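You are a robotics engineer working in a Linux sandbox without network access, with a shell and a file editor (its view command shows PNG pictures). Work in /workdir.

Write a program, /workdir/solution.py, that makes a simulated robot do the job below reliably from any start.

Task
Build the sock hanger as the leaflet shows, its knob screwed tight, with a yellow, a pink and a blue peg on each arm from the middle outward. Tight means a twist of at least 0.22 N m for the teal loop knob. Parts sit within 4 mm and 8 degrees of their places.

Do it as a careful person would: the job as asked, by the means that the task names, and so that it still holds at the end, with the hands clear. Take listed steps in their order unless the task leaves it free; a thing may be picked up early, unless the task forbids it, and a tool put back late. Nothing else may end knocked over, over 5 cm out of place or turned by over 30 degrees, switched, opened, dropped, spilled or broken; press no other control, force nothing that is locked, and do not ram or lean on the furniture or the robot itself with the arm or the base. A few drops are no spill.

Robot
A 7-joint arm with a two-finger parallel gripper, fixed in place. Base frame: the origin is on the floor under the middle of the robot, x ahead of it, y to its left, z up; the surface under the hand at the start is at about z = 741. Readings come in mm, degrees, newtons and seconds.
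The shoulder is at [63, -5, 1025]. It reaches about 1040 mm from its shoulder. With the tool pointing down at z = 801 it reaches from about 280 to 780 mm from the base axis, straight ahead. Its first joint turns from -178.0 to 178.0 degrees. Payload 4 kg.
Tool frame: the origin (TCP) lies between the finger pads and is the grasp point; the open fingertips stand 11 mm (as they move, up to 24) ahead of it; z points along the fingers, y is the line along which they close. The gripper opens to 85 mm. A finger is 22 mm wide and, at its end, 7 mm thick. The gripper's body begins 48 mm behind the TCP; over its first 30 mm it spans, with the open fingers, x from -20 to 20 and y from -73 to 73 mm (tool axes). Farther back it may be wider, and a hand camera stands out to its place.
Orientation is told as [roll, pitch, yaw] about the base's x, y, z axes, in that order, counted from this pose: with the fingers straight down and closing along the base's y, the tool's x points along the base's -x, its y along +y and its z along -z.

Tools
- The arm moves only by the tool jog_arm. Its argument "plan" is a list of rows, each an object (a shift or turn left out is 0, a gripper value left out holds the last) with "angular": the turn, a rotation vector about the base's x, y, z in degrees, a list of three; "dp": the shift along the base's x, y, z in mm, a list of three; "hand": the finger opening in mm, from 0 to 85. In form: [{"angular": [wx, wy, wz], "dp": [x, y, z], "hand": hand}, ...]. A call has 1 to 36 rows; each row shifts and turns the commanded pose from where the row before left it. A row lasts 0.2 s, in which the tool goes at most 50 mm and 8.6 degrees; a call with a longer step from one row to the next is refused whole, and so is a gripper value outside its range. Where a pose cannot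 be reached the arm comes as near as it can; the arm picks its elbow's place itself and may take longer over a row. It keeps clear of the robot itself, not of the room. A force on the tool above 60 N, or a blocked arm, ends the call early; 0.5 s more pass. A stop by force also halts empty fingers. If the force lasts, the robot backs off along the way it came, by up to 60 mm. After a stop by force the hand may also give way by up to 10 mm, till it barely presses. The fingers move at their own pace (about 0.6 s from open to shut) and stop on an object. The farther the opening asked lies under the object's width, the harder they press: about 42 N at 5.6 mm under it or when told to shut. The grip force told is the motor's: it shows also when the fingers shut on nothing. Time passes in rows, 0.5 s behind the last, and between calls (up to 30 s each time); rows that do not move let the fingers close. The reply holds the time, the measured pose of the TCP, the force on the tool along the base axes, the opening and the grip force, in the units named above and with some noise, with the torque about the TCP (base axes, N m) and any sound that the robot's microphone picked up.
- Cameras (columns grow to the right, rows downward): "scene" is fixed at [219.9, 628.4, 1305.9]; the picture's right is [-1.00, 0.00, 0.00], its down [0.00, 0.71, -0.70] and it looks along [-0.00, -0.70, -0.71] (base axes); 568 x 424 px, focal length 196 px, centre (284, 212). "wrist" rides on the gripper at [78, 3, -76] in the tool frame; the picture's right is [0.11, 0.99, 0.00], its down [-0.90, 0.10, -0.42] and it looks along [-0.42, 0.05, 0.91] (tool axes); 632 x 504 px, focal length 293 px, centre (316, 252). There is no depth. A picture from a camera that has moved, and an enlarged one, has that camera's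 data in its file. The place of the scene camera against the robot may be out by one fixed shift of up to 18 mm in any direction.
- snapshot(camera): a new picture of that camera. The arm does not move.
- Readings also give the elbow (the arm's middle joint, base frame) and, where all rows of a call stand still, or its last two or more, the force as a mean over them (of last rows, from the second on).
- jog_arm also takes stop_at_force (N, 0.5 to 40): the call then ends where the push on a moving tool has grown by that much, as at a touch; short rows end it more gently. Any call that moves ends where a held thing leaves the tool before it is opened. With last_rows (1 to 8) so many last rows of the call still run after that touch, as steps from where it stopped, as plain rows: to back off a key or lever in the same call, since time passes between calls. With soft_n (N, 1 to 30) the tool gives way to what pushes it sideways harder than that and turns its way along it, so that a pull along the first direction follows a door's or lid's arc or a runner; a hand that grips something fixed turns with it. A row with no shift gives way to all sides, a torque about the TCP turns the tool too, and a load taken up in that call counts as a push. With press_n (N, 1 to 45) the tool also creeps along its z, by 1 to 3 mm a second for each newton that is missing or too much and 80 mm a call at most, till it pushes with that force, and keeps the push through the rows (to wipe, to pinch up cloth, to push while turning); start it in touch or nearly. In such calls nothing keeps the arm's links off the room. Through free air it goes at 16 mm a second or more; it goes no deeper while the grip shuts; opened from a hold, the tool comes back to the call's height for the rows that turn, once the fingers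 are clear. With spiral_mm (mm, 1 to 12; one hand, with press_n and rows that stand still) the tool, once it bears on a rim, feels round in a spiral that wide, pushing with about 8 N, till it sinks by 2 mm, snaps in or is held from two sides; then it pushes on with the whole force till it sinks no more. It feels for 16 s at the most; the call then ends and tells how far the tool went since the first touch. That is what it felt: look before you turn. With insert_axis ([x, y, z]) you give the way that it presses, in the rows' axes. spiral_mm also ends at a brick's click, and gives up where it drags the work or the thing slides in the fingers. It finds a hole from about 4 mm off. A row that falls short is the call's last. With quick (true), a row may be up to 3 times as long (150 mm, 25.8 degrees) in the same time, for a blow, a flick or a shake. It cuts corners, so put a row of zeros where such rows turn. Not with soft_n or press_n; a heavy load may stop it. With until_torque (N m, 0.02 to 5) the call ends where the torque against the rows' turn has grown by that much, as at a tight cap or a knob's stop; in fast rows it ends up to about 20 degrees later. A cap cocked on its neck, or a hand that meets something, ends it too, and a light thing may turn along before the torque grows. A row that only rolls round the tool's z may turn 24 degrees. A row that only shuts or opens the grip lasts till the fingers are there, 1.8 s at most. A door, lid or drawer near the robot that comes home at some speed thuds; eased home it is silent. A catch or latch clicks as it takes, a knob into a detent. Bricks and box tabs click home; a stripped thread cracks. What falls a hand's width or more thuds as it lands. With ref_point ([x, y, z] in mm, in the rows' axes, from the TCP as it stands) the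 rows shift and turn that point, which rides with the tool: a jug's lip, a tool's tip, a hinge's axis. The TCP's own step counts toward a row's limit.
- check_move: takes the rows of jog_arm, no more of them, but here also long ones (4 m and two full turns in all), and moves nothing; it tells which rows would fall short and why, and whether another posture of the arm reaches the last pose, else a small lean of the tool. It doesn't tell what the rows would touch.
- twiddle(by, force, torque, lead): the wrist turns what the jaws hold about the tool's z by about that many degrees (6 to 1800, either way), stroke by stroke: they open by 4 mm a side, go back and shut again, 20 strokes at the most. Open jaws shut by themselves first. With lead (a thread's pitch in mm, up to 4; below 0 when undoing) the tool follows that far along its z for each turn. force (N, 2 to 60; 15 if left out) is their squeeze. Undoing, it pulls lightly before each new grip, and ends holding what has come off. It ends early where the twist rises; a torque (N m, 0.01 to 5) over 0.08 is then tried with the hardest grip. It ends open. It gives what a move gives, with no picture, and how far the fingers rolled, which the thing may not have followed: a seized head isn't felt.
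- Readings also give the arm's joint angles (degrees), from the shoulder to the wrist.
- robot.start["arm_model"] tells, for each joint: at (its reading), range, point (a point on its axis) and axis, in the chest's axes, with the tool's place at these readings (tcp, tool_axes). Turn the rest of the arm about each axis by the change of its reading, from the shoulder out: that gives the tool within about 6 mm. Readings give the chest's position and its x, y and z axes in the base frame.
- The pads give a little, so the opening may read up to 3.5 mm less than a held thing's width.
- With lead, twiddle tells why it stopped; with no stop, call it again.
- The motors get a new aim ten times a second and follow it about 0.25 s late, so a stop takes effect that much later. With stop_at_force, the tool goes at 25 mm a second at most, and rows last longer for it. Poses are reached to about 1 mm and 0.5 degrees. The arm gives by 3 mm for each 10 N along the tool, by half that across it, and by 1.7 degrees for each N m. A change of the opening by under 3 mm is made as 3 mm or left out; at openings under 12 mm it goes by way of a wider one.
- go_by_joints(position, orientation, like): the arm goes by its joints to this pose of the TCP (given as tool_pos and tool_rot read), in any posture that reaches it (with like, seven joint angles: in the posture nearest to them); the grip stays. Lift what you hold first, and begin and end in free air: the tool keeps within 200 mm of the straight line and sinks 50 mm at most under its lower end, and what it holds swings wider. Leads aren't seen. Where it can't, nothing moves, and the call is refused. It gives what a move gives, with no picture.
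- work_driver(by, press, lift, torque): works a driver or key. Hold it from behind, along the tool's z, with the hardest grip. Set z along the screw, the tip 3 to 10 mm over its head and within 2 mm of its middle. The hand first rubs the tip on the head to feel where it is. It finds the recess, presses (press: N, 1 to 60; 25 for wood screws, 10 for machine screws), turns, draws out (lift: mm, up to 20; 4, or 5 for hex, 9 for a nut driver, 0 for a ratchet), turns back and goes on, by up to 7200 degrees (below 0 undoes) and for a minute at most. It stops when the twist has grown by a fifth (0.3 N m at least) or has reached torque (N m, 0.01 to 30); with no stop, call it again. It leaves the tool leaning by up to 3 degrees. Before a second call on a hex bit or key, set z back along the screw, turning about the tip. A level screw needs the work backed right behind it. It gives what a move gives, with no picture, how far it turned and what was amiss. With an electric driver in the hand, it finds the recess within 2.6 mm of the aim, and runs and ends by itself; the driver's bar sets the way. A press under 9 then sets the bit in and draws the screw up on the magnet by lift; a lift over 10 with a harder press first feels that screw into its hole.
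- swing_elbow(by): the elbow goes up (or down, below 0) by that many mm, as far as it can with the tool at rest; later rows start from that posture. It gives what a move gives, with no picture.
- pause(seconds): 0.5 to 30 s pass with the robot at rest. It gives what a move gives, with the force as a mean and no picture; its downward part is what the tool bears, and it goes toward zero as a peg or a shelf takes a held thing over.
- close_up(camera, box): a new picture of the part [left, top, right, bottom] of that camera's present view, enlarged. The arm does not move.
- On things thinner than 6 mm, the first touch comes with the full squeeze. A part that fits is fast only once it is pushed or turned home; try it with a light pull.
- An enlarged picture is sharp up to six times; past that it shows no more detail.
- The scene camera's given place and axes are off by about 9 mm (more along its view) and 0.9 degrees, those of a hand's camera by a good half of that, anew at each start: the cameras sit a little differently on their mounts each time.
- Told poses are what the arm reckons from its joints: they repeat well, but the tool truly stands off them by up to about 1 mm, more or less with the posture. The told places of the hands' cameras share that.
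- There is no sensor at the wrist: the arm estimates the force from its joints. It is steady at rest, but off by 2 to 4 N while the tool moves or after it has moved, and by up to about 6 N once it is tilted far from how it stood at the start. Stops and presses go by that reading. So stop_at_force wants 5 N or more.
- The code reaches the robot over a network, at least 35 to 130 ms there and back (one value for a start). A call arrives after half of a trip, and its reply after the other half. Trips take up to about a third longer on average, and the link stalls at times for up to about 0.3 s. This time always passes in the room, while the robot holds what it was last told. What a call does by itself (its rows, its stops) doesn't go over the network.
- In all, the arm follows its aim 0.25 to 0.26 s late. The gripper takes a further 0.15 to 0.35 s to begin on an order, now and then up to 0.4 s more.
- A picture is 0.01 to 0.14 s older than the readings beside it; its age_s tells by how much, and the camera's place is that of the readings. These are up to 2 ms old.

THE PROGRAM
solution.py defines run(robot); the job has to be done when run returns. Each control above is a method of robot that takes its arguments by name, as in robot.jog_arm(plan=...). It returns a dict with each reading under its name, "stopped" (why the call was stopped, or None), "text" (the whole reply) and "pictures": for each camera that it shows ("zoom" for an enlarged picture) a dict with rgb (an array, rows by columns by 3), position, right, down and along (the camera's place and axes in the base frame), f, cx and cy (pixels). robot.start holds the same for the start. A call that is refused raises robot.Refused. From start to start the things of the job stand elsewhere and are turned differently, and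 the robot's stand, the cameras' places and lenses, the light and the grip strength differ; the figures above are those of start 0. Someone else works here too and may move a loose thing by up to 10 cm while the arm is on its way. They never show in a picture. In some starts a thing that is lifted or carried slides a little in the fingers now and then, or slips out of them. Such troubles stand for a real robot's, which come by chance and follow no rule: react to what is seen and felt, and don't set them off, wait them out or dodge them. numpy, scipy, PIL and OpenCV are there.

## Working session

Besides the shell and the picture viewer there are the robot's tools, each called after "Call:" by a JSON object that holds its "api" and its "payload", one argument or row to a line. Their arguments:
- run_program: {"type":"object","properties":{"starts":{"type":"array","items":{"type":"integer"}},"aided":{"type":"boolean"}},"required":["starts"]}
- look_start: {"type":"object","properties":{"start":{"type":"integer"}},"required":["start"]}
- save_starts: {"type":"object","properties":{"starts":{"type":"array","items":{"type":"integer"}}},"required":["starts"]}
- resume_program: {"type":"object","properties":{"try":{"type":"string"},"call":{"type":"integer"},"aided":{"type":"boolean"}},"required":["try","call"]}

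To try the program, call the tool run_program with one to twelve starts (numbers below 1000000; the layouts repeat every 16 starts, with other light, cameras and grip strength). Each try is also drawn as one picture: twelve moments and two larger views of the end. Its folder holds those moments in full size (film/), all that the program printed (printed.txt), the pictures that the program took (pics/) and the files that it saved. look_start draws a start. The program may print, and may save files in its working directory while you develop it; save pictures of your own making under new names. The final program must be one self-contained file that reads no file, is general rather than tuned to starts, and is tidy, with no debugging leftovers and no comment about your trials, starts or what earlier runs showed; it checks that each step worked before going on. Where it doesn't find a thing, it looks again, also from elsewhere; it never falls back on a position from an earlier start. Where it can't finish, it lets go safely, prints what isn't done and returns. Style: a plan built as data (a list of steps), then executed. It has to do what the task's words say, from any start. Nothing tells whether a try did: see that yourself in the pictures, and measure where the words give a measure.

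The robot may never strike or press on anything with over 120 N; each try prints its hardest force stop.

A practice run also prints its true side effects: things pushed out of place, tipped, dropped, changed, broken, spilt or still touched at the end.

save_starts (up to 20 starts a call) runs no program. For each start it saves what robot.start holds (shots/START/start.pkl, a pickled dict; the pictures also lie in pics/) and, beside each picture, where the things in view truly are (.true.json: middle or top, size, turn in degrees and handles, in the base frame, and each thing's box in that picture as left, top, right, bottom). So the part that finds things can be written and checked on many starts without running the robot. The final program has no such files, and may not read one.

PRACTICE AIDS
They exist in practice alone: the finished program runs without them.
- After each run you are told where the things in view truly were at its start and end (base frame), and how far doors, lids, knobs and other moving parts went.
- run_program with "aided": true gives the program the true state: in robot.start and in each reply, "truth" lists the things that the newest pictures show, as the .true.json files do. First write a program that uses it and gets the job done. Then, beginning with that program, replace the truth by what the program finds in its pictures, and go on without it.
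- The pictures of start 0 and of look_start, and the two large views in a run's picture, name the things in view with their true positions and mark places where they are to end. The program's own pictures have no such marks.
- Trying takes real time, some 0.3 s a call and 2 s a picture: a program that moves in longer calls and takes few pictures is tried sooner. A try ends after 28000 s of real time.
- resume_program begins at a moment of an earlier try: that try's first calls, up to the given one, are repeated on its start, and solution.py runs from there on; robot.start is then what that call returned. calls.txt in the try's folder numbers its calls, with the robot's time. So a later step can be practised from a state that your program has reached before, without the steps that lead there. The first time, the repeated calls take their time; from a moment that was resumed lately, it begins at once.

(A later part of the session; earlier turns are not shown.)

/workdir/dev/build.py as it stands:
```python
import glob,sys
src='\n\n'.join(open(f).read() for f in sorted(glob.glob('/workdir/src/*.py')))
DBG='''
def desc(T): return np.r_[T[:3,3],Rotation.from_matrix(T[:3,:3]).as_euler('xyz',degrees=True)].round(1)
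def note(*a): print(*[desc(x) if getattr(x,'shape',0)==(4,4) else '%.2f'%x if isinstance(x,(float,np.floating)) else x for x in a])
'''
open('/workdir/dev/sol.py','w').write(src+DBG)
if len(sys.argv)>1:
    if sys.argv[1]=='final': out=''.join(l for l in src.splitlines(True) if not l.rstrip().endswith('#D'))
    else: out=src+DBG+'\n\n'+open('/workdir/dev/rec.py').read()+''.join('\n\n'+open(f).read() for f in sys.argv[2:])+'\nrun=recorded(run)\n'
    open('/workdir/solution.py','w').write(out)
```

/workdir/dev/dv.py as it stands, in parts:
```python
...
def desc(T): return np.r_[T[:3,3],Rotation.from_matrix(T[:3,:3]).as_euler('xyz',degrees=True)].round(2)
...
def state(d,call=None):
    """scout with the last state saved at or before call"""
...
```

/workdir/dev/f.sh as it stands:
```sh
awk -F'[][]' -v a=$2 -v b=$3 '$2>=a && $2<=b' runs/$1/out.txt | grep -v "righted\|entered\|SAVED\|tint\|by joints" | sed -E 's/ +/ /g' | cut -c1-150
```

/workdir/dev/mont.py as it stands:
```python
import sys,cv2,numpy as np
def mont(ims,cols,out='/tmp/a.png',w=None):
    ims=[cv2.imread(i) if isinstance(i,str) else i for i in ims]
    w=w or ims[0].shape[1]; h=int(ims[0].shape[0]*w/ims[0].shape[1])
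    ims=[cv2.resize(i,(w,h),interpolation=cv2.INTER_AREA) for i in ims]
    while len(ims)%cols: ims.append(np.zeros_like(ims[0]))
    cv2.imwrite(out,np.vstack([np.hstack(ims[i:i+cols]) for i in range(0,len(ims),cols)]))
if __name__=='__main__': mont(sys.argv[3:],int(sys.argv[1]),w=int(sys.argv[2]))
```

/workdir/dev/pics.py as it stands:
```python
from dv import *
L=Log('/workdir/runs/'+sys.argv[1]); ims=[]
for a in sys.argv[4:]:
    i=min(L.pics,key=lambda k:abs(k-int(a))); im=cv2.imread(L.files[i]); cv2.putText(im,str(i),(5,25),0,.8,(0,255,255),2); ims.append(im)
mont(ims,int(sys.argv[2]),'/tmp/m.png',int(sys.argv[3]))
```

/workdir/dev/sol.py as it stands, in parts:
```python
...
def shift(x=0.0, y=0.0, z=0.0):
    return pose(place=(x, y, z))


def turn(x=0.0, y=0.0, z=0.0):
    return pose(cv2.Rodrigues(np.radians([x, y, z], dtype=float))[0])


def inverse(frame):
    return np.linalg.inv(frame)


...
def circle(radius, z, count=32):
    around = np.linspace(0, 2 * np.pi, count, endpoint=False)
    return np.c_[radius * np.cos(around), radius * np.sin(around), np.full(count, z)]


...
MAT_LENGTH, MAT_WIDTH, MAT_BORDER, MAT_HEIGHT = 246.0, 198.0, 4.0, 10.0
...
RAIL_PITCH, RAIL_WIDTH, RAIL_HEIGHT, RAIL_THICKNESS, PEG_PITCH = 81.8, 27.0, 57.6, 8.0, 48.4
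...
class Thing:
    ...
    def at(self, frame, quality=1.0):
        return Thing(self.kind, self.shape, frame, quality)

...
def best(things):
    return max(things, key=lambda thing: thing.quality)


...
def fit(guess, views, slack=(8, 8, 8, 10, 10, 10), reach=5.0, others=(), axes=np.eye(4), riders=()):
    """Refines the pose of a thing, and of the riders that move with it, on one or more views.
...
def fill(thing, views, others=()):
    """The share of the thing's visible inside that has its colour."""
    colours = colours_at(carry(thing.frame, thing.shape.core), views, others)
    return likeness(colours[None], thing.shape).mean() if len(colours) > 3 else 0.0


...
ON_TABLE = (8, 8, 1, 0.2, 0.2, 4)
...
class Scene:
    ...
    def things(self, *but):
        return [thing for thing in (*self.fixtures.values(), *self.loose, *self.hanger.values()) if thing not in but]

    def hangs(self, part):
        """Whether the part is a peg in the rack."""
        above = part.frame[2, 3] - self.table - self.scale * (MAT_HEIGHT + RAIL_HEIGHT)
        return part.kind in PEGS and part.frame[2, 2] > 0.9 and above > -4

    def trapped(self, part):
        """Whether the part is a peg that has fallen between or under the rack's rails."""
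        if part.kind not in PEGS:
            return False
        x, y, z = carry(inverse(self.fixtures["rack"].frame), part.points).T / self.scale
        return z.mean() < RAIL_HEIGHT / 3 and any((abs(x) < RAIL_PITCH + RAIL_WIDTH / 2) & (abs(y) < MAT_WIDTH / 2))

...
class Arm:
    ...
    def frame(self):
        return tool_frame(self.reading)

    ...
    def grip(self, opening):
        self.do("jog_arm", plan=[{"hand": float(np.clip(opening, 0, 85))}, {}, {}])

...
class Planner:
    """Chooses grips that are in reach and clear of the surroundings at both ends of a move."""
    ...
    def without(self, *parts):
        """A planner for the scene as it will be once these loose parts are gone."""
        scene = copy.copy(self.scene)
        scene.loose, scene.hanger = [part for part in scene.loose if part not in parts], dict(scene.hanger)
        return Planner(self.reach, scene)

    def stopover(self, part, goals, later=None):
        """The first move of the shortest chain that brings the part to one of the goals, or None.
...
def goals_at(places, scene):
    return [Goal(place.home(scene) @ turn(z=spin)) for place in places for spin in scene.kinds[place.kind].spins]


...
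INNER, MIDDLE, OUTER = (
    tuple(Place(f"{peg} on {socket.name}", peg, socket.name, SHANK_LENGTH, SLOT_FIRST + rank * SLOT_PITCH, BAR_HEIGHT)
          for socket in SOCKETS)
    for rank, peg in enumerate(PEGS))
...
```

```bash
cd /workdir && cat dev/dv.py; sed -n 1,247p src/20_vision.py | grep -n "def fit" -A48 | head -90; ls runs/036_start120 | head -30
```

```text
import sys,pickle,glob,json,os
sys.path.insert(0,'/workdir/dev')
os.system('python3 /workdir/dev/build.py')
import sol
from sol import *
from mont import mont
np.set_printoptions(linewidth=200,suppress=True,precision=2)
def draw(view,things,others=(),col=(0,0,255)):
    im=np.clip(view.rgb[:,:,::-1],0,255).astype(np.uint8).copy()
    for t in things:
        eye=carry(inverse(t.frame),view.eye); per=view.focus/np.linalg.norm(eye-t.shape.middle)
        p,a,o=contour(t.shape,eye,max(.5,5/per)); P=carry(t.frame,p); k=view.shows(P,others)
        for u,kk in zip(view.project(P),k):
            if abs(u).max()<3000: cv2.circle(im,(int(u[0]*16),int(u[1]*16)),14,col if kk else (255,128,0),-1,cv2.LINE_AA,4)
        u=view.project(t.middle)
        if abs(u).max()<3000: cv2.putText(im,'%.2f'%t.quality,(int(u[0]),int(u[1])),0,.5,(255,255,255),1)
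    return im
def desc(T): return np.r_[T[:3,3],Rotation.from_matrix(T[:3,:3]).as_euler('xyz',degrees=True)].round(2)
def toolof(r): return pose(Rotation.from_euler('xyz',r['tool_rot'],degrees=True).as_matrix()@np.diag([-1.,1,-1]),r['tool_pos'])
from scipy.spatial import cKDTree
def fit_dims(names,cases,rounds=4,reach=1.0,verbose=True):
    """cases: (make(), frame, views)"""
    x0=np.array([getattr(sol,n) for n in names],float); x=x0.copy(); frames=[c[1] for c in cases]
    def setp(x):
        for n,v in zip(names,x): setattr(sol,n,float(v))
    for it in range(rounds):
        setp(x); H=np.eye(len(x))/4; g=(x-x0)/4; allr=[]
        for ci,(make,_,views) in enumerate(cases):
            t=fit(Thing('x',make(),frames[ci]),views,reach=1.5); frames[ci]=t.frame
            obs=[]
            for v in views:
                e=find_edges(t,v,reach if it<rounds-1 else reach/2); C=carry(inverse(v.frame)@t.frame,e.points); C=C-e.planes*(C*e.planes).sum(1)[:,None]; k=e.weights>.5; obs.append(C[k]/C[k,2:])
            def res(shape,m):
                out=[]
                for k,(v,o) in enumerate(zip(views,obs)):
                    F=shift(*(m[3+3*k:6+3*k] if k else (0,0,0)))@t.frame@nudge(m); M=inverse(v.frame)@F
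                    p,a,_=contour(shape,inverse(M)[:3,3],.25); C=carry(M,p); A=a@M[:3,:3].T
                    j=cKDTree(C[:,:2]/C[:,2:]).query(o[:,:2])[1]; out.append(((o*C[j,2:]-C[j])*A[j]).sum(1))
                return np.concatenate(out)
            n=3+3*len(views); sh=make(); r=res(sh,np.zeros(n)); allr.append(r)
            Jp=np.array([(res(sh,.02*np.eye(n)[i])-r)/.02 for i in range(n)]).T; Jx=[]
            for i in range(len(x)):
                setp(x+.02*np.eye(len(x))[i]); Jx.append((res(make(),np.zeros(n))-r)/.02)
            setp(x); Jx=np.array(Jx).T
            tol=[.5,.3,.15,.1,.1,.1,.1][it]
            w=(1/(1+(r/tol)**2)**2/.2**2)*(abs(Jx).max(1)<3)*(abs(Jp).max(1)<4)
            Hp=Jp.T@(Jp*w[:,None])+np.diag(np.r_[np.full(6,.01),np.full(n-6,1/.09)]); B=Jx.T@(Jp*w[:,None])
            H+=Jx.T@(Jx*w[:,None])-B@np.linalg.solve(Hp,B.T); g+=Jx.T@(r*w)-B@np.linalg.solve(Hp,Jp.T@(r*w))
        x=x-np.linalg.solve(H,g)
    setp(x); sd=np.sqrt(np.diag(np.linalg.inv(H)))
    print(', '.join('%s=%.2f(%.2f)'%a for a in zip(names,x,sd)),'| med',np.median(abs(np.concatenate(allr))).round(3))
    return [fit(Thing('x',c[0](),f),c[2],reach=1) for c,f in zip(cases,frames)]
class Log:
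    def __init__(s,d):
        if isinstance(d,int): d=glob.glob('/workdir/runs/%03d_*'%d)[0]
        s.d=d; s.L=pickle.load(open(d+'/log.pkl','rb')); s.files={}
        fs=sorted(glob.glob(d+'/pics/*.png'),key=lambda f:int(os.path.basename(f).split('_')[0]))
        fs=[f for f in fs if not os.path.basename(f).startswith('000_')]
        s.pics=[i for i,(n,kw,r) in enumerate(s.L) if i and r['pictures']]
        s.files=dict(zip(s.pics,fs[-len(s.pics):] if len(fs)-len(s.pics) in (1,2) else fs))
    def pic(s,i):
        p=dict(list(s.L[i][2]['pictures'].values())[0]); p['rgb']=cv2.imread(s.files[i])[:,:,::-1].copy(); return p
    def reading(s,i):
        while 'tool_pos' not in s.L[i][2]: i-=1
        return s.L[i][2]
    def view(s,i,fix=np.eye(4),bal=(1,1,1)):
        v=View(s.pic(i),fix,bal); r=s.reading(i); v.tool=toolof(r); v.blockers=[Thing('fingers',finger_shape(round(r['opening'])),v.tool)]; return v
def surveys():
    cal=pickle.load(open('/workdir/dev/cal.pkl','rb'))
    for d,(fix,hub,scale) in cal.items():
        L=Log(d); vs=[L.view(i,fix) for i in L.pics[7:13]]
        w=colours_at(carry(hub,scale*np.vstack([circle(35,1.5),circle(35,-146),circle(55,-146)])),vs+[L.view(i,fix) for i in L.pics[1:4]],[Thing('s',stand_shape(scale),hub)]); L.nw=(w.max(1)<248).sum(); w=np.median(w[w.max(1)<248],0); bal=w.mean()/w
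        L.V=[L.view(i,fix,bal) for i in L.pics[:15]]; L.hub=hub; L.scale=scale; L.table=hub[2,3]-HUB_HEIGHT*scale; L.T=L.L[0][2]['truth']; L.n=int(d.split('start')[1]); L.white=w
        yield L
class End(BaseException): pass
class Replay:
    class Refused(Exception): pass
    def __init__(s,d,stop=None): s.log=Log(d); s.i=0; s.start=s.log.L[0][2]; s.stop=stop or len(s.log.L)-1
    def __getattr__(s,name):
        def call(**kw):
            s.i+=1
            if s.i>s.stop or s.log.L[s.i][0]!=name: raise End(s.i)
            r=dict(s.log.L[s.i][2])
            if 'refused' in r: raise s.Refused(r['refused'])
            if r['pictures']: r['pictures']={list(r['pictures'])[0]:s.log.pic(s.i)}
            return r
        return call
def hsv(c): return cv2.cvtColor(np.float32(c).reshape(1,-1,3),cv2.COLOR_RGB2HSV)[0]*[1,100,1]
def state(d,call=None):
    """scout with the last state saved at or before call"""
    d=d if '/' in d else '/workdir/runs/'+d
    ns=sorted(int(os.path.basename(f)[5:-4]) for f in glob.glob(d+'/state[0-9]*.pkl')); n=max(k for k in ns if call is None or k<=call)
    R=Replay(d); R.i=0
    while R.log.L[R.i+1][0]!='snapshot': R.i+=1
    arm=Arm(R); sc=Scene(); L=R.log; arm.reading=L.reading(call or n)
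    arm.fix,arm.balance,s,sc.table,(fx,lo,bu),held=pickle.load(open(d+'/state%d.pkl'%n,'rb')); sc.scale=s; sc.kinds=kinds_of(s)
    def mk(k,f): return Thing(k,stand_shape(s) if k=='stand' else foot_shape(s) if k=='foot' else post_shape(s) if k=='post' else leaflet_shape() if k=='leaflet' else sc.kinds[k].shape,f)
    sc.fixtures={n:mk(k,f) for n,k,f in fx}; sc.loose=[mk(k,f) for n,k,f in lo]; sc.hanger={n:mk(k,f) for n,k,f in bu}; arm.held=held and mk(*held)
    sc.fixtures['post']=mk('post',sc.fixtures['tray'].frame)
    for k,t in (pickle.load(open(d+'/tints.pkl','rb')) if os.path.exists(d+'/tints.pkl') else {}).items(): sc.kinds[k].shape.tint=t
    S=Scout(Pilot(arm,sc)); S.L=L; S.v=lambda i:L.view(i,arm.fix,arm.balance); return S
def zoomed(view,things,others=(),reach=None,size=560,margin=12):
    """crop round things, with model contour and found edges"""
    p=view.project(np.vstack([t.points for t in things])); p=np.clip(p,0,view.size); a=p.min(0)-margin; n=(np.ptp(p,axis=0)+2*margin).max(); k=size/n
    im=cv2.warpAffine(np.clip(view.rgb[:,:,::-1],0,255).astype(np.uint8),np.float32([[k,0,-a[0]*k],[0,k,-a[1]*k]]),(size,size),flags=cv2.INTER_CUBIC)
    for t in things:
        e=find_edges(t,view,reach or 1,[o for o in (*others,*things) if o is not t]); P=carry(t.frame,e.points); m=e.misses(inverse(view.frame)@t.frame)
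        Q=P-(e.planes@view.frame[:3,:3].T)*m[:,None]
        for u,q,w in zip((view.project(P)-a)*k,(view.project(Q)-a)*k,e.weights):
            cv2.circle(im,(int(u[0]*16),int(u[1]*16)),18,(0,0,255),-1,cv2.LINE_AA,4)
            if reach and w>.3: cv2.circle(im,(int(q[0]*16),int(q[1]*16)),18,(0,255,0) if w>.8 else (255,0,0),-1,cv2.LINE_AA,4)
    cv2.putText(im,' '.join('%.2f'%t.quality for t in things[:4]),(5,20),0,.6,(0,255,255),2)
    return im
201:def fit(guess, views, slack=(8, 8, 8, 10, 10, 10), reach=5.0, others=(), axes=np.eye(4), riders=()):
202-    """Refines the pose of a thing, and of the riders that move with it, on one or more views.
203-
204-    Slack is the expected error of the guess along and about the given axes. The result's
205-    quality is the share of its visible contour that lies on edges of the pictures.
206-    """
207-    pivot = pose(axes[:3, :3], guess.middle)
208-    start = inverse(pivot) @ guess.frame
209-    stiffness = 1 / np.r_[slack, np.full(3 * len(views) - 3, 0.3)] ** 2
210-    state = np.zeros(len(stiffness))
211-    pixel = max(np.linalg.norm(view.eye - guess.middle) / view.focus for view in views)
212-    finest = max(2.0 if riders else 0.5, 2.5 * pixel)
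213-
214-    def frame_in(number):
215-        sway = state[3 + 3 * number:6 + 3 * number] if number else np.zeros(3)
216-        return shift(*sway) @ pivot @ nudge(state) @ start
217-
218-    def things_in(number):
219-        return [thing.at(frame_in(number) @ inverse(guess.frame) @ thing.frame) for thing in (guess, *riders)]
220-
221-    for span in np.r_[reach, np.geomspace(max(reach, finest), finest, 3 if riders else 5)]:
222-        edges = [joint_edges(things_in(k), view, span, others) for k, view in enumerate(views)]
223-        for tolerance in span * np.array([0.6, 0.4, 0.25, 0.18]):
224-            normal, pull = np.diag(stiffness), stiffness * state
225-            for k, (view, seen) in enumerate(zip(views, edges)):
226-                frame = frame_in(k)
227-                misses = seen.misses(inverse(view.frame) @ frame)
228-                planes = seen.planes @ view.frame[:3, :3].T
229-                slopes = np.zeros((len(misses), len(state)))
230-                slopes[:, :3] = planes @ pivot[:3, :3]
231-                levers = carry(inverse(pivot) @ frame, seen.points) - state[:3]
232-                slopes[:, 3:6] = np.radians(np.cross(levers, slopes[:, :3]))
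233-                if k:
234-                    slopes[:, 3 + 3 * k:6 + 3 * k] = planes
235-                weights = seen.weights / (1 + (misses / tolerance) ** 2) ** 2 / (2 * tolerance) ** 2
236-                normal += slopes.T @ (slopes * weights[:, None])
237-                pull += slopes.T @ (misses * weights)
238-            state -= np.linalg.solve(normal, pull)
239-    hits = np.concatenate([seen.weights * (np.abs(seen.misses(inverse(view.frame) @ frame_in(k))) < 0.5 * finest)
240-                           for k, (view, seen) in enumerate(zip(views, edges))])
241-    return guess.at(frame_in(0), hits.sum() / max(len(hits), 30))
242-
243-
244-def fill(thing, views, others=()):
245-    """The share of the thing's visible inside that has its colour."""
246-    colours = colours_at(carry(thing.frame, thing.shape.core), views, others)
247-    return likeness(colours[None], thing.shape).mean() if len(colours) > 3 else 0.0
calls.txt
film
film.png
log.pkl
out.txt
pics
printed.txt
solution.py
state100.pkl
state1001.pkl
state1114.pkl
state1148.pkl
state1274.pkl
state129.pkl
state1391.pkl
state1432.pkl
state1542.pkl
state1657.pkl
state175.pkl
state1781.pkl
state1965.pkl
state201.pkl
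state2126.pkl
state229.pkl
state256.pkl
state283.pkl
state351.pkl
state384.pkl
state42.pkl
state424.pkl
```

```bash
cd /workdir && grep -h "track rack" runs/03[0-6]_start*/out.txt | sed -E 's/ +/ /g' | awk '{print $NF}' | sort -n | awk '{a[NR]=$1} END{print NR, a[1], a[int(NR*0.05)], a[int(NR*0.1)], a[int(NR*0.25)], a[int(NR/2)], a[int(NR*0.9)]}'; grep "track rack" runs/036_start120/out.txt | sed -E 's/ +/ /g'; grep -n "rack" runs/036_start120/out.txt | head -3
```

```text
134 0.21 0.24 0.25 0.31 0.47 0.58
[416] track rack [-0.4 -0.6 -0.1 -0.1 -0. 0.1] 0.38
[513] track rack [-0.6 -0.2 0.2 0. 0.1 0.1] 0.42
[688] track rack [ 0.2 -0.7 -0. -0. -0. 0. ] 0.44
[757] track rack [-0.2 -0.9 0. 0.1 0. -0. ] 0.43
[859] track rack [ 9. -11.4 0.1 -0.1 0. -8.4] 0.30
[892] track rack [13.2 -4. -0.2 0.1 -0. -7. ] 0.24
[924] track rack [ 8.5 10.9 -1.5 0.2 -0.1 -7.7] 0.24
[932] track rack [ 8.7 -12.1 -0.1 0. -0. -8.4] 0.30
[942] track rack [-18.9 -7.3 0.4 0. 0. -8.3] 0.27
[1024] track rack [ 7.9 -11.2 -0.1 -0. -0.2 -8.3] 0.27
[1064] track rack [ 5.8 -11.3 -1.4 -0. -0.1 -7.7] 0.28
[1072] track rack [ 8.5 -11.9 0. 0. -0. -8.4] 0.33
[1082] track rack [-18.8 -7.3 -0.1 -0. -0. -8.3] 0.26
[1170] track rack [ 5.3 -12.4 -0. -0.1 -0.1 -8.3] 0.32
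[1194] track rack [ 5.9 -12.9 -1.8 -0.1 -0. -7.6] 0.26
[1202] track rack [ 8.3 -13. -0.4 -0. -0. -8.5] 0.30
[1212] track rack [ -6.7 -10.4 0.4 -0. 0. -8.3] 0.26
[1298] track rack [ 8.4 -12.4 -0.4 -0.1 0. -8.3] 0.24
[1322] track rack [ 5.9 -12.6 -2.2 -0. -0.1 -8. ] 0.26
[1330] track rack [ 9. -13.4 -0. 0. -0. -8.5] 0.31
[1340] track rack [ 7.6 -12.7 -0.3 -0. -0.1 -8.3] 0.26
[1473] track rack [ 6. -12.4 -1.1 0. -0.1 -7.7] 0.29
[1481] track rack [ 9.1 -13. -0. -0. -0. -8.3] 0.32
[1491] track rack [ 7. -12.5 -1.1 0. -0.1 -8. ] 0.26
[1580] track rack [ 8.8 10.4 -1.4 0.1 -0.1 -7.6] 0.25
[1588] track rack [ 8.8 -13.2 -0.1 -0. -0. -8.3] 0.31
[1598] track rack [ -6. -10.3 0.5 0. 0. -8.1] 0.24
[1638] track rack [15.5 -3.6 0.5 0. 0. -5.3] 0.22
[1649] track rack [10.1 17.4 0.6 -0.1 0.1 -8.2] 0.40
[1701] track rack [ 7.3 -10.6 2.1 0. -0. -0. ] 0.25
[1714] track rack [ 7. -11. 0.2 -0. 0. -0.7] 0.26
[1722] track rack [ 8.3 -16.5 -0. 0. -0. -1.8] 0.21
[1754] track rack [15.9 -0.6 -0.9 0. -0. 0.3] 0.27
[1818] track rack [ 9.2 -16.5 -0.4 -0. -0. 0.5] 0.23
[1880] track rack [ 6.8 -10.6 2.6 0. 0. -0.2] 0.26
[1901] track rack [ 5.2 -18.2 0.1 -0. 0. 6.4] 0.25
[1906] track rack [ 4.2 -16. -0.6 0.1 -0.1 -0.3] 0.23
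[1989] track rack [ 6.8 -13.3 -0.1 0. -0. 0.7] 0.25
[2029] track rack [ 6.8 -10.6 2.5 -0. 0.1 -0.3] 0.26
[2053] track rack [ 5.3 -12.9 -0.2 -0. -0.1 -1.3] 0.24
[2061] track rack [ 7.3 -10.6 -0.5 0. 0. -6.6] 0.21
6:[34] rack [476.6 -58.5 759.1  -0.   -0.1 178.1] 0.44 12
79:[167]   track tray [-0.1  0.6  0.3 -0.  -0.  -0. ] 0.70
90:[201]   track tray [-0.1  0.3 -0.4 -0.1 -0.  -0. ] 0.72
```

```bash
cd /workdir && cat > dev/t84.py <<'EOF'
from dv import *
import re,time
def calls(run):
    return [int(m.group(1)) for l in open('/workdir/runs/%s/out.txt'%run) for m in [re.match(r'\[(\d+)\]\s+track rack',l)] if m]
for run,sel,st in (('036_start120',slice(2,14),757),('036_start117',slice(0,4),None),('036_start115',slice(0,12,2),None)):
    for c in calls(run)[sel]:
        S=state(run,min(c,st or c)); sc=S.scene
        views=[S.v(i) for i in [p for p in S.L.pics if p<=c][-2:]]
        rack=sc.fixtures['rack']; riders=list(filter(sc.hangs,sc.loose)); others=sc.things(rack,*riders)
        t=time.time()
        stay=fit(rack,views,(1,1,1,.2,.2,.5),2,others+riders)
        cands=[fit(rack.at(rack.frame@shift(*o)@turn(z=y)),views,ON_TABLE,8,others) for o in [np.zeros(3),*circle(14,0,6)] for y in (-7,0,7)]
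        a=best(cands)
        def score(r):
            rs=[p.at(r.frame@inverse(rack.frame)@p.frame) for p in riders]
            return r.quality+np.mean([fill(p,views,[r]+[q for q in rs if q is not p]) for p in rs] or [0])
        b=max(cands,key=score)
        print(run,c,len(riders),'stay %.2f %.2f'%(stay.quality,score(stay)),'| best',desc(inverse(rack.frame)@a.frame)[[0,1,5]],'%.2f %.2f'%(a.quality,score(a)),'| scored',desc(inverse(rack.frame)@b.frame)[[0,1,5]],'%.2f %.2f'%(b.quality,score(b)),'%.1fs'%(time.time()-t))
EOF
cd dev && timeout 560 python3 t84.py 2>&1 | cut -c1-200
```

```text
036_start120 688 6 stay 0.46 1.44 | best [ 0.19 -0.66  0.04] 0.45 1.43 | scored [ 0.19 -0.66  0.05] 0.45 1.43 2.2s
036_start120 757 4 stay 0.45 1.42 | best [-0.25 -0.88 -0.05] 0.44 1.40 | scored [-0.25 -0.88 -0.05] 0.44 1.40 2.4s
036_start120 859 4 stay 0.13 0.16 | best [  8.96 -11.37  -8.37] 0.29 0.29 | scored [-18.21  -7.38  -8.41] 0.22 0.61 2.0s
036_start120 892 4 stay 0.15 0.21 | best [13.16 -4.01 -7.05] 0.24 0.24 | scored [-14.73  -7.92  -8.43] 0.21 0.60 2.2s
036_start120 924 4 stay 0.13 0.17 | best [ 8.55 10.9  -7.69] 0.24 0.24 | scored [-16.48   1.43   0.07] 0.15 0.40 2.4s
036_start120 932 4 stay 0.22 0.23 | best [  8.81 -12.15  -8.43] 0.31 0.31 | scored [ -8.67 -10.05   7.38] 0.19 0.52 1.5s
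036_start120 942 4 stay 0.18 0.23 | best [-18.98  -7.34  -8.2 ] 0.26 0.68 | scored [-18.98  -7.34  -8.2 ] 0.26 0.68 2.1s
036_start120 1024 4 stay 0.12 0.15 | best [  7.95 -11.18  -8.3 ] 0.27 0.27 | scored [-14.51  -7.85  -8.26] 0.19 0.58 2.3s
036_start120 1064 4 stay 0.13 0.17 | best [  5.76 -11.35  -7.68] 0.27 0.29 | scored [-15.5    0.11  -8.81] 0.15 0.38 2.3s
036_start120 1072 4 stay 0.22 0.22 | best [  8.48 -11.85  -8.45] 0.33 0.33 | scored [-15.44  -8.4   -8.35] 0.26 0.52 1.5s
036_start120 1082 4 stay 0.15 0.21 | best [  6.46 -11.07  -8.31] 0.25 0.27 | scored [-18.95  -7.45  -8.12] 0.25 0.67 2.1s
036_start120 1170 4 stay 0.21 0.24 | best [  5.26 -12.42  -8.34] 0.31 0.31 | scored [ 8.95 13.52 -8.45] 0.31 0.42 2.1s
036_start117 380 11 stay 0.48 1.36 | best [ 0.28 -0.31 -0.01] 0.46 1.34 | scored [ 0.28 -0.31 -0.01] 0.46 1.34 2.4s
036_start117 463 8 stay 0.53 1.52 | best [ 0.69 -0.34  0.  ] 0.52 1.51 | scored [ 0.69 -0.34  0.  ] 0.52 1.51 2.1s
036_start117 481 8 stay 0.53 1.52 | best [ 0.49 -0.52 -0.01] 0.51 1.50 | scored [ 0.49 -0.52 -0.01] 0.51 1.50 1.9s
036_start117 499 8 stay 0.53 1.52 | best [ 0.56 -0.49 -0.01] 0.51 1.51 | scored [ 0.56 -0.49 -0.01] 0.51 1.51 1.9s
036_start115 438 11 stay 0.47 1.37 | best [-0.35  0.14  0.04] 0.45 1.35 | scored [-0.37  0.14  0.04] 0.45 1.35 2.5s
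036_start115 696 6 stay 0.48 1.48 | best [-0.55  0.5   0.05] 0.47 1.47 | scored [-0.55  0.5   0.05] 0.47 1.47 2.3s
036_start115 1039 0 stay 0.49 0.49 | best [-0.67  0.58 -0.01] 0.49 0.49 | scored [-0.67  0.58 -0.01] 0.49 0.49 2.2s
036_start115 1094 0 stay 0.37 0.37 | best [-0.07 23.69  0.02] 0.50 0.50 | scored [-0.07 23.69  0.02] 0.50 0.50 2.2s
036_start115 1314 1 stay 0.42 1.42 | best [-0.12 23.48 -0.05] 0.53 0.98 | scored [-0.12  2.16 -0.04] 0.42 1.42 2.1s
```

```bash
cd /workdir && cat > dev/t85.py <<'EOF'
from dv import *
import time
S=state('036_start117',490); sc=S.scene
for p in sc.loose: print(p.kind,desc(p.frame),sc.hangs(p),sc.trapped(p))
P=Planner(S.arm.reach,sc)
peg=[p for p in sc.loose if not sc.hangs(p)][0]
print(desc(inverse(sc.fixtures['rack'].frame)@peg.frame), RAIL_PITCH,RAIL_WIDTH,RAIL_HEIGHT,MAT_WIDTH,PEG_PITCH)
goals=goals_at([pl for pl in INNER if pl.name not in sc.hanger],sc)
Q=P.without(*[p for p in sc.loose if sc.hangs(p)])
t=time.time(); m=Q.stopover(peg,goals); print(m and (desc(m.grip.frame),m.grip.width,m.cost),time.time()-t)
EOF
cd dev && timeout 560 python3 t85.py 2>&1 | cut -c1-200; cd ..; sh dev/f.sh 036_start117 440 3000 | grep -v "its arm\|sighting\|held\|host\|pressed\|down\|hanger\|seen\|shut" | head -60; cat dev/x_drop.py
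```

```text
blue peg [677.78 -97.65 815.71   0.06   0.1  -95.39] True False
pink peg [ 668.76 -193.16  815.55    0.06    0.1   -95.39] True False
pink peg [601.58 -42.28 815.71   0.06   0.1  -95.39] True False
blue peg [ 592.56 -137.79  815.55    0.06    0.1   -95.39] True False
blue peg [ 588.06 -185.54  815.47    0.06    0.1   -95.39] True False
blue peg [520.87 -34.67 815.63   0.06   0.1  -95.39] True False
pink peg [516.37 -82.42 815.55   0.06   0.1  -95.39] True False
pink peg [ 511.86 -130.17  815.47    0.06    0.1   -95.39] True False
yellow peg [539.06 -72.42 770.01  81.58   0.03  85.36] False True
[ 59.46 -36.    11.5   81.64   0.12 -89.24] 81.8 27.0 57.6 198.0 48.4
(array([   0.  ,   20.4 ,   12.04, -180.  ,  -66.  ,  -90.  ]), np.float64(11.44607238792825), np.float64(7.2844444444444445)) 12.33591079711914
[463] track rack [ 0.7 -0.3 0. 0.1 -0. 0. ] 0.52
[463] Trying again to hang a yellow peg in each inner slot, as the yellow peg is out of the hand's reach.
[481] track rack [ 0.5 -0.5 0.1 0.1 -0. -0. ] 0.51
[481] Trying again to hang a yellow peg in each inner slot, as the yellow peg is out of the hand's reach.
[499] track rack [ 0.6 -0.5 -0.1 0.1 -0. -0. ] 0.51
[499] Trying again to hang a yellow peg in each inner slot, as the yellow peg is out of the hand's reach.
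[517] track rack [ 0.5 -0.4 -0. 0.1 -0. -0. ] 0.51
[517] Trying again to hang a yellow peg in each inner slot, as the yellow peg is out of the hand's reach.
[538] track rack [ 0.6 -0.4 -0.2 0.1 -0. 0. ] 0.51
[538] Trying again to hang a yellow peg in each inner slot, as the yellow peg is out of the hand's reach.
[556] track rack [ 0.4 -0.4 -0.1 0.1 -0. -0. ] 0.53
[556] Stopped hang a yellow peg in each inner slot the yellow peg is out of the hand's reach
[556] take pink peg [ 668.8 -193.2 815.6 0.1 0.1 -95.4] grip [ 0. 0. 26.5 180. 0. 90. ] 11.45 0.00 10
[592] take pink peg [601.6 -42.3 815.7 0.1 0.1 -95.4] grip [ 0. 0. 26.5 180. 0. 90. ] 11.45 0.00 10
[607] DROP 44.65 37.94
[608] Trying again to hang a pink peg in each middle slot, as test drop.
[622] track rack [ 0.2 -0.3 0.1 -0.1 0. 0. ] 0.51
[622] stock pink peg [ 562.4 -145.2 806.5 -18.2 2.5 -97.4] 0.96
[622] take pink peg [516.4 -82.4 815.5 0.1 0.1 -95.4] grip [ 0. 0. 26.5 180. 0. 90. ] 11.45 0.00 10
[655] take pink peg [ 511.9 -130.2 815.5 0.1 0.1 -95.4] grip [ 0. 0. 26.5 180. 0. 90. ] 11.45 0.00 10
[669] DROP -38.66 20.42
[670] Trying again to hang a pink peg in each middle slot, as test drop.
[684] track rack [ 0.3 -0.3 0. 0.1 -0. -0. ] 0.59
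[684] stock pink peg [ 621.2 -138.9 806.8 18.2 0.3 -95.7] 0.97
[684] take pink peg [ 621.2 -138.9 806.8 18.2 0.3 -95.7] grip [ 0. 15.5 26. 180. 35. 90. ] 11.45 2.60 10
[719] take pink peg [ 562.2 -145.3 806.8 -18.1 2.4 -97.8] grip [ -0. -15.5 26. -180. 35. -90. ] 11.45 2.60 10
[755] take blue peg [677.8 -97.7 815.7 0.1 0.1 -95.4] grip [ 0. 0. 26.5 180. 0. 90. ] 11.45 0.00 10
[791] take blue peg [ 592.6 -137.8 815.6 0.1 0.1 -95.4] grip [ 0. 0. 26.5 180. 0. 90. ] 11.45 0.00 10
[824] take blue peg [ 588.1 -185.5 815.5 0.1 0.1 -95.4] grip [ 0. 2.7 28.3 180. 12. 90. ] 11.45 0.07 10
[838] DROP 58.19 -48.24
[839] Trying again to hang a blue peg in each outer slot, as test drop.
[853] track rack [ 0.6 -0.4 -0.1 0.1 -0. -0.1] 0.47
[853] stock yellow peg [536.2 -90.5 763.9 25.2 89.1 9.9] 0.97
[861] stock blue peg [507.1 -48. 768.6 97.3 0.8 -84.7] 0.52
[877] track tray [-0.2 0.3 -0.3 -0. -0. -0. ] 0.73
[885] track rack [ 0.5 -0.1 -0.2 -0. -0.1 -0.1] 0.53
[885] stock blue peg [540.7 -46.1 769.8 82.2 -0.6 90.8] 0.97
[885] take blue peg [520.9 -34.7 815.6 0.1 0.1 -95.4] grip [ 0. 2.7 28.3 180. 12. 90. ] 11.45 0.07 10
[923] take blue peg [540.7 -46.1 769.8 82.2 -0.6 90.8] grip [ 0. 14.9 9.6 -162.7 -69.3 -107.5] 12.82 18.89 7
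[957] take blue peg [ 496.9 343.4 760.9 82. 0. -126.4] grip [ 0. 15.5 26. 180. 35. 90. ] 11.45 2.60 10
def run(robot):
    b=Builder(robot); H=b.handler; take=H.take; count=[0]; rng=np.random.default_rng(int(abs(robot.start['tool_pos'][1])*10))
    def dropping(move):
        hung=b.scene.hangs(move.part); take(move)
        if hung:
            count[0]+=1
            if count[0] in (2,6,8,11,13):
                rack=b.scene.fixtures['rack'].frame
                x=rng.choice((-41,41))+rng.uniform(-18,18); y=rng.uniform(-70,70)
                b.arm.slide(shift(z=30)@b.arm.frame)
                peg=b.arm.load(b.arm.frame)[0].frame[:3,3]
                b.arm.slide(shift(*carry(rack,(x,y,140)))@turn(*rng.uniform(-12,12,2))@shift(*-peg)@b.arm.frame)
                note('DROP',x,y); b.arm.held=None; b.arm.grip(40)
                raise Trouble('test drop')
    H.take=dropping
    for step in PLAN[:10]:
        try: b.perform(step)
        except Trouble as t: print('Stopped',step.title,t); save_state(b.scout,'stop')
    print('hanger has',len(b.scene.hanger))
    b.stand_clear()
```

```bash
cd /workdir && sh dev/f.sh 036_start115 1000 1500 | grep -v "its arm\|sighting\|host\|pressed\|hanger" | head -110; sh dev/f.sh 036_start115 225 272 | grep -v "host\|hanger" | head -40
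```

```text
[1004] down 1 [-0.8 0.7 0.5 0.1 -0.1 -0.3] [-0.61 -0.83 5.11]
[1007] take blue peg [ 454.8 22.4 812.8 -0. -0.1 -102.5] grip [ 0. 5.3 28.9 180. 24. 90. ] 11.37 0.28 10
[1012] seen [ 0.7 -0.3 -0. 0. -0. 0.2] 1.00
[1017] shut 11.20 [-0.2 0.2 0.8 -0.3 -0.3 -0.1] [ 2.54 -0.44 2.9 ]
[1021] DROP -53.52 -1.88
[1022] Trying again to hang a blue peg in each outer slot, as test drop.
[1039] track rack [-0.7 0.6 0.3 -0.1 -0.1 -0. ] 0.49
[1039] stock blue peg [ 553.2 -131. 762.4 64.3 89.6 -39.1] 0.90
[1039] take blue peg [500.4 30.1 761.7 -81.7 88.6 -26.4] grip [-15. -1.8 -16.5 -92.7 -22. -82. ] 61.76 12.65 10
[1045] seen [ 0. -0. 0. 0. 0. 0.] 1.00
[1049] creep stop (np.float64(3.3789990453236642), np.float64(0.3576083798756082)) [ 2.06 -0.67 1.26] [ 2.5 -0.9 1.9] [2.5, -0.9, 1.9]
[1051] shut 0.00 [ 1.5 0.6 -4. 0.3 0.4 0.1] [ 1.16 -2.45 12.45]
[1053] Trying again to hang a blue peg in each outer slot, as the fingers did not get the blue peg.
[1067] track rack [ 0.1 3.1 -0.2 -0. -0.1 0.3] 0.39
[1067] stock blue peg [472.3 -47.3 761.1 -85.1 87.6 -20.6] 0.92
[1067] take blue peg [ 553.2 -131. 762.4 64.3 89.6 -39.1] grip [-14.9 -0.7 -18. 90. -0. 96. ] 62.50 6.02 10
[1073] seen [ 0. 0. -0. -0. 0. -0.] 1.00
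[1078] shut 0.00 [ 4.5 5.6 -12.3 -0.7 0.1 0.1] [-2.86 -5.84 19.12]
[1080] Trying again to hang a blue peg in each outer slot, as the fingers did not get the blue peg.
[1094] track rack [-0.5 -4.7 -0.1 -0.1 -0.1 0.3] 0.38
[1094] stock blue peg [ 549.9 -149.3 761.6 -41.3 88.3 -145.1] 0.93
[1094] take blue peg [472.6 -47.4 760.8 111.5 88.6 175.9] grip [-15.8 -3.6 -17.1 -90.9 -13.4 -85.2] 62.40 12.11 10
[1099] seen [-0. 0.5 -0.3 -0.1 -1.4 -0.8] 1.00
[1104] shut 64.80 [-0.2 -0.5 -0.3 -0.2 0. -0.1] [ 1.97 -0.64 1.46]
[1108] set down [492.9 520.1 762.4 74.7 90. 0. ]
[1112] held [-0.1 0.5 -0.8 -0.3 1.6 0.5] 0.94 64.80 
[1123] track tray [ 0.5 0.2 0.6 0.1 -0.2 -0.1] 0.71
[1123] take blue peg [ 493. 522.2 763.9 -76. 83.3 -148.2] grip [-20.9 0. 17. 180. -45. -0. ] 23.72 10.00 10
[1129] seen [2.6 0.1 1.8 0.2 0.6 3.7] 0.87
[1134] shut 24.00 [ 0.2 0. -0.2 0.1 -0. -0. ] [ 3.23 -2.07 1.99]
[1140] held [ 0.9 -0.2 1.5 0.1 -10. -0.1] 0.43 24.00 blind
[1142] held [ 0.2 -0.3 -8.8 1.2 -0. 1.2] 0.90 24.00 blind
[1146] stir 6 [ 0.15 -0.2 -4.2 ] [-0.97 -0.11 2.03]
[1147] stir 6 [ 0.25 -0.1 -4.2 ] [-0.33 -0.21 1.66]
[1149] creep stop (np.float64(32.97751920108029), np.float64(1.1102137123953695)) [ 2.15 -0.77 1.72] [-0.7 0.1 2.5] [-0.7, 0.1, 2.5]
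[1150] creep stop (np.float64(32.4662630132235), np.float64(0.96460416733518)) [ 2.15 -0.77 1.72] [-0.6 1.1 4.6] [-0.6, 1.1, 4.6]
[1151] creep stop (np.float64(32.671108395840726), np.float64(1.490492770142122)) [ 2.15 -0.77 1.72] [-0.8 0.2 2.5] [-0.8, 0.2, 2.5]
[1152] creep stop (np.float64(32.80565993563876), np.float64(1.3664344634069152)) [ 2.15 -0.77 1.72] [-0.9 0. 2.7] [-0.9, 0.0, 2.7]
[1159] down 11 [ 6.3 2.8 43.3 0.6 -1.6 0. ] [-1.32 0.65 6.57]
[1161] held [ 0.6 -0.2 1.4 0.7 -10. 0.9] 0.49 24.00 blind
[1166] held [ 0.4 0.3 -6.8 -0.1 0. 0. ] 1.00 24.00 blind
[1168] held [ 0. 0.1 -0.8 0.1 0. 0.2] 1.00 24.00 blind
[1172] stir 6 [-0.54 0.7 -3.35] [-0.99 -0.01 3.7 ]
[1173] stir 6 [-0.24 0.5 -3.25] [-0.13 -1.2 3.51]
[1176] held [ 0.4 0.3 -6.9 -0.2 0. -0. ] 1.00 23.60 blind
[1181] held [ 0. 0.1 -0.8 0.1 0. 0.1] 1.00 23.60 blind
[1183] held [ 0. -0. -0.4 0. 0. 0. ] 1.00 23.60 blind
[1187] stir 6 [ 0.37 0.54 -3.58] [-0.14 -1.39 4.57]
[1188] stir 6 [ 0.77 0.24 -3.58] [ 0.38 -1.4 1.71]
[1190] creep stop (np.float64(44.252526786351176), np.float64(0.6091531117149837)) [ 2.63 -1.63 2.82] [-0.9 0.5 2.8] [-0.9, 0.5, 2.8]
[1191] creep stop (np.float64(43.71863247035956), np.float64(0.9850813482830113)) [ 2.63 -1.63 2.82] [ 0.6 -0.2 4. ] [0.6, -0.2, 4.0]
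[1192] creep stop (np.float64(43.623055159269384), np.float64(0.9554604125247248)) [ 2.63 -1.63 2.82] [-0.2 0.4 3.5] [-0.2, 0.4, 3.5]
[1193] creep stop (np.float64(43.59565278131135), np.float64(0.3486299895316376)) [ 2.63 -1.63 2.82] [ 0.6 -0.3 1.7] [0.6, -0.3, 1.7]
[1201] down 1 [ 3.6 1.6 44. 0.2 -0.5 0.4] [-3.15 1.2 5.94]
[1203] held [ 0. 0.1 -1. -0.1 0. -0. ] 1.00 23.60 blind
[1208] held [ 0. -0.1 -1. -0. 0. -0.1] 0.98 23.60 blind
[1210] held [ 0. -0.1 -0.9 -0.1 0. -0.1] 0.98 23.60 blind
[1215] creep stop (np.float64(40.8241952035604), np.float64(0.2588430425467896)) [ 0.15 -0.6 -0.68] [ 0.3 -0.7 1.3] [0.3, -0.7, 1.3]
[1216] creep stop (np.float64(39.91508666983292), np.float64(0.24732724540063789)) [ 0.15 -0.6 -0.68] [-0.4 -0.4 1.6] [-0.4, -0.4, 1.6]
[1217] creep stop (np.float64(37.2349521584172), np.float64(0.8907390973045982)) [ 0.15 -0.6 -0.68] [-0.1 -0.8 0.3] [-0.1, -0.8, 0.3]
[1218] creep stop (np.float64(35.141994531199494), np.float64(0.8676675414393573)) [ 0.15 -0.6 -0.68] [ 1.2 -1.4 -0.6] [1.2, -1.4, -0.6]
[1224] down 1 [ 4.3 1.3 35.2 0.4 -0.5 0.4] [ 1.23 -1.59 4.9 ]
[1226] held [-0.4 -0.1 -0.2 -0.3 -0. -0.4] 0.56 23.60 blind
[1226] Trying again to hang a blue peg in each outer slot, as the blue peg does not go in.
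[1226] set down [613.2 -7.7 812.6 0.1 -0. 77.8]
[1231] held [ 0. -0.1 0.1 0.2 -0. 0.1] 0.53 23.60 blind
[1233] held [-0. 0. 0. -0. -0. 0.] 0.56 23.60 blind
[1238] creep stop (np.float64(32.19176627930734), np.float64(0.26629610725065683)) [ 2.99 -2.34 1.54] [ 2.8 -3.3 1.8] [2.8, -3.3, 1.8]
[1239] creep stop (np.float64(27.23669362987764), np.float64(0.9554604125247237)) [ 2.99 -2.34 1.54] [ 3.2 -1. 1. ] [3.2, -1.0, 1.0]
[1240] creep stop (np.float64(21.005680862957977), np.float64(0.9077398347093044)) [ 2.99 -2.34 1.54] [ 2.9 -2.4 0.4] [2.9, -2.4, 0.4]
[1241] creep stop (np.float64(15.327775771490732), np.float64(0.7661563571312545)) [ 2.99 -2.34 1.54] [ 1.7 -2.9 2.1] [1.7, -2.9, 2.1]
[1259] down 1 [11.5 -1.1 -0.8 -0.2 -0.7 0.3] [-0.72 1.2 4.14]
[1261] held [-1.5 -0.1 -0.9 -0.2 -0. -0.3] 0.52 23.60 blind
[1266] held [-0. -0.1 0.1 0. -0. -0.1] 0.54 23.60 blind
[1268] held [ 0. -0.2 0.1 0.1 -0. -0. ] 0.50 23.60 blind
[1281] down 1 [ 0.1 0.5 -2.1 -0.1 -0.4 0.4] [-3.91 0.36 5.02]
[1293] track rack [-0.2 -2.4 -0.2 0. 0. -0.1] 0.37
[1293] take blue peg [ 613.2 -7.7 812.6 -0.1 0. -102.2] grip [ 0. 0. 26.5 180. 0. 90. ] 11.37 0.00 10
[1300] seen [ 0.8 -4.4 -0. 0. 0. -1.1] 0.40
[1300] Trying again to hang a blue peg in each outer slot, as the blue peg does not lie as expected.
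[1314] track rack [-0.1 -0.5 0.2 0. 0. -0. ] 0.42
[1314] take blue peg [ 613.2 -7.7 812.6 -0.1 0. -102.2] grip [ 0. 0. 26.5 180. 0. 90. ] 11.37 0.00 10
[1321] seen [-0.8 -0.6 -0. -0. -0. 2. ] 0.38
[1321] Stopped hang a blue peg in each outer slot the blue peg does not lie as expected
[1327] seen [ 1. 0.2 0. 0. 0. -0.1] 0.87
[225] stir 3.50 [0.95 0.09 1.01] [-0.45 -2.96 10.88]
[228] held [ 0.3 -0.3 0.4 -0.4 -0.5 -0.5] 0.84 32.00 
[233] held [-0.2 0.1 0. 0. 0.1 -0. ] 0.80 32.00 
[235] held [-0.4 0.1 0.1 0.2 0.3 0. ] 0.82 32.00 
[238] stir 3.50 [0.88 0.58 1.13] [ 0.15 -2.41 8.57]
[239] stir 3.50 [ 1.28 -0.02 1.13] [ 1.58 -4.21 7.48]
[242] held [-0.4 0.1 0.1 0.2 0.1 -0. ] 0.82 32.00 
[247] held [-0.5 0. 0.1 0. 0.6 -0.1] 0.80 32.00 
[249] held [-0.1 0. 0.1 0.1 -0.3 0. ] 0.84 32.00 
[252] stir 3.50 [0.21 0.33 0.99] [ 0.87 -2.49 10.82]
[253] stir 3.50 [ 1.31 -0.27 0.99] [ 2.99 -2.03 8.56]
[256] held [-0.1 -0.1 0.1 -0. 0.2 -0.2] 0.81 32.00 
[261] held [-0.6 0.3 0. 0.3 0.5 0.2] 0.81 32.00 
[263] held [-0.2 -0.1 0.1 -0.2 0.1 -0.2] 0.86 32.00 
[266] stir 3.50 [-0.19 -0.23 1.04] [ 0.26 -2.6 7.89]
[267] stir 3.50 [ 1.31 -0.63 1.04] [ 1.98 -2.09 8.58]
[270] held [-0.3 0. 0. 0. 0.6 0.1] 0.81 32.00 
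[270] Trying again to set the knob on the stud, as the knob does not go in.
[270] set down [ 664.2 353.9 763.5 -135.3 90. 0. ]
```

```bash
cd /workdir && sh dev/f.sh 036_start115 172 226 | head -50;  sh dev/f.sh 036_start115 270 330 | grep -v "hanger" | head -30; python3 dev/pics.py 036_start115 2 632 219 221 233 270
```

```text
[176] seen [-1. -1.5 1.1 1.5 -0.7 -0.2] 1.00
[181] shut 54.80 [ 0.3 0.3 -0.1 0. 0.2 -0. ] [-0.15 -1.52 0.77]
[185] hanger [-1.4 -0.2 -0. -0. 0. -0.3] 0.98
[187] held [ 0.3 0.1 -0.8 0.3 0.4 -0.1] 0.88 54.80 
[187] host [-0.1 -0.4 0. -0. 0. -0.1] 0.89
[189] held [ 0. -0. 0. -0.1 -0.1 0.1] 0.90 54.80 
[189] host [-0.4 0. 0. -0. 0. -0. ] 0.84
[195] held [ 0. -0. -0.1 -0.2 0. 0.1] 0.95 54.80 
[195] down 1 [0.4 0. 2. 0. 0.2 0.1] [0.19 0.36 2.46]
[198] sighting cover [-0. 0. 3.1 -0.3 -0.5 30.3] 1.00
[198] take knob [ 631.9 484.2 772.2 29.3 87.9 -138.4] grip [-13.5 0. 26.1 180. 45. 180. ] 32.09 1.00 10
[203] seen [-0.3 -0. -0.7 0.5 0.9 1.5] 0.90
[208] shut 32.00 [ 0.2 0. -0.4 -0. -0.1 0.1] [-1.5 -2.68 -0.06]
[215] hanger [ 2.2 2.1 0. 0. -0. 0.2] 0.85
[217] hanger [-0.2 -0. 0. 0. -0. 0. ] 0.86
[219] held [-0. -0.1 0.4 -0.3 -0.8 -0.3] 0.81 32.00 
[219] host [ 0.3 0.3 0. -0. -0. 0. ] 0.80
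[221] held [-0.6 -0.1 0.1 0. 0.4 -0.3] 0.82 32.00 
[221] host [-0. 0.5 0. 0. -0. -0. ] 0.79
[224] stir 3.50 [ 0.25 -0.11 1.01] [-0.32 -3.51 11.33]
[225] stir 3.50 [0.95 0.09 1.01] [-0.45 -2.96 10.88]
[270] held [-0.3 0. 0. 0. 0.6 0.1] 0.81 32.00 
[270] Trying again to set the knob on the stud, as the knob does not go in.
[270] set down [ 664.2 353.9 763.5 -135.3 90. 0. ]
[274] held [ 0.6 -0. -0. -0.1 -0.1 -0.3] 0.86 32.00 
[287] take knob [ 666.9 354.1 763.5 105.3 83.5 -118.5] grip [-13. 3.5 26.1 180. 45. 165. ] 32.09 1.00 10
[294] seen [ 0.5 0.3 0.6 -0.5 -2.4 0. ] 0.88
[299] shut 32.40 [ 0.3 -0.5 0.3 0. 0.1 -0.2] [-1.3 -1.41 -0.41]
[305] held [-0.3 0.1 0.2 0.6 1.7 0.1] 0.73 32.40 
[305] host [ 0.6 0.7 0. 0. -0. -0. ] 0.81
[307] held [ 0.1 -0.2 0.3 -0.3 -0.4 -0.1] 0.92 32.40 
[307] host [ 0.2 0.2 0. 0. -0. 0. ] 0.80
[310] stir 3.50 [-0.36 -0.84 1.03] [ 0.52 -2.78 8.32]
[311] stir 3.50 [ 0.44 -0.04 0.93] [-0.82 -3.22 8.25]
[314] held [ 0.7 -0.2 0.5 0.2 -0. 0.1] 0.96 32.40 
[319] held [-0.4 0.1 -0.2 0. 0.7 -0.2] 0.79 32.40 
[319] host [ 0.4 0.7 0. -0. -0. 0. ] 0.81
[321] held [ 0.9 -0.1 0.2 -0. -1. 0.2] 0.92 32.40 
[321] host [ 0.4 0.5 0. 0. -0. -0.1] 0.80
[324] stir 3.50 [-0.64 -0.86 -0.29] [-0.5 -4.59 7.89]
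[328] held [-1.5 0.3 -0.3 0.6 2.7 -0.1] 0.90 32.40 
[328] down 1 [-2.8 0.6 2.5 0.5 2.6 -0.4] [-0.54 -0.27 2.27]
```

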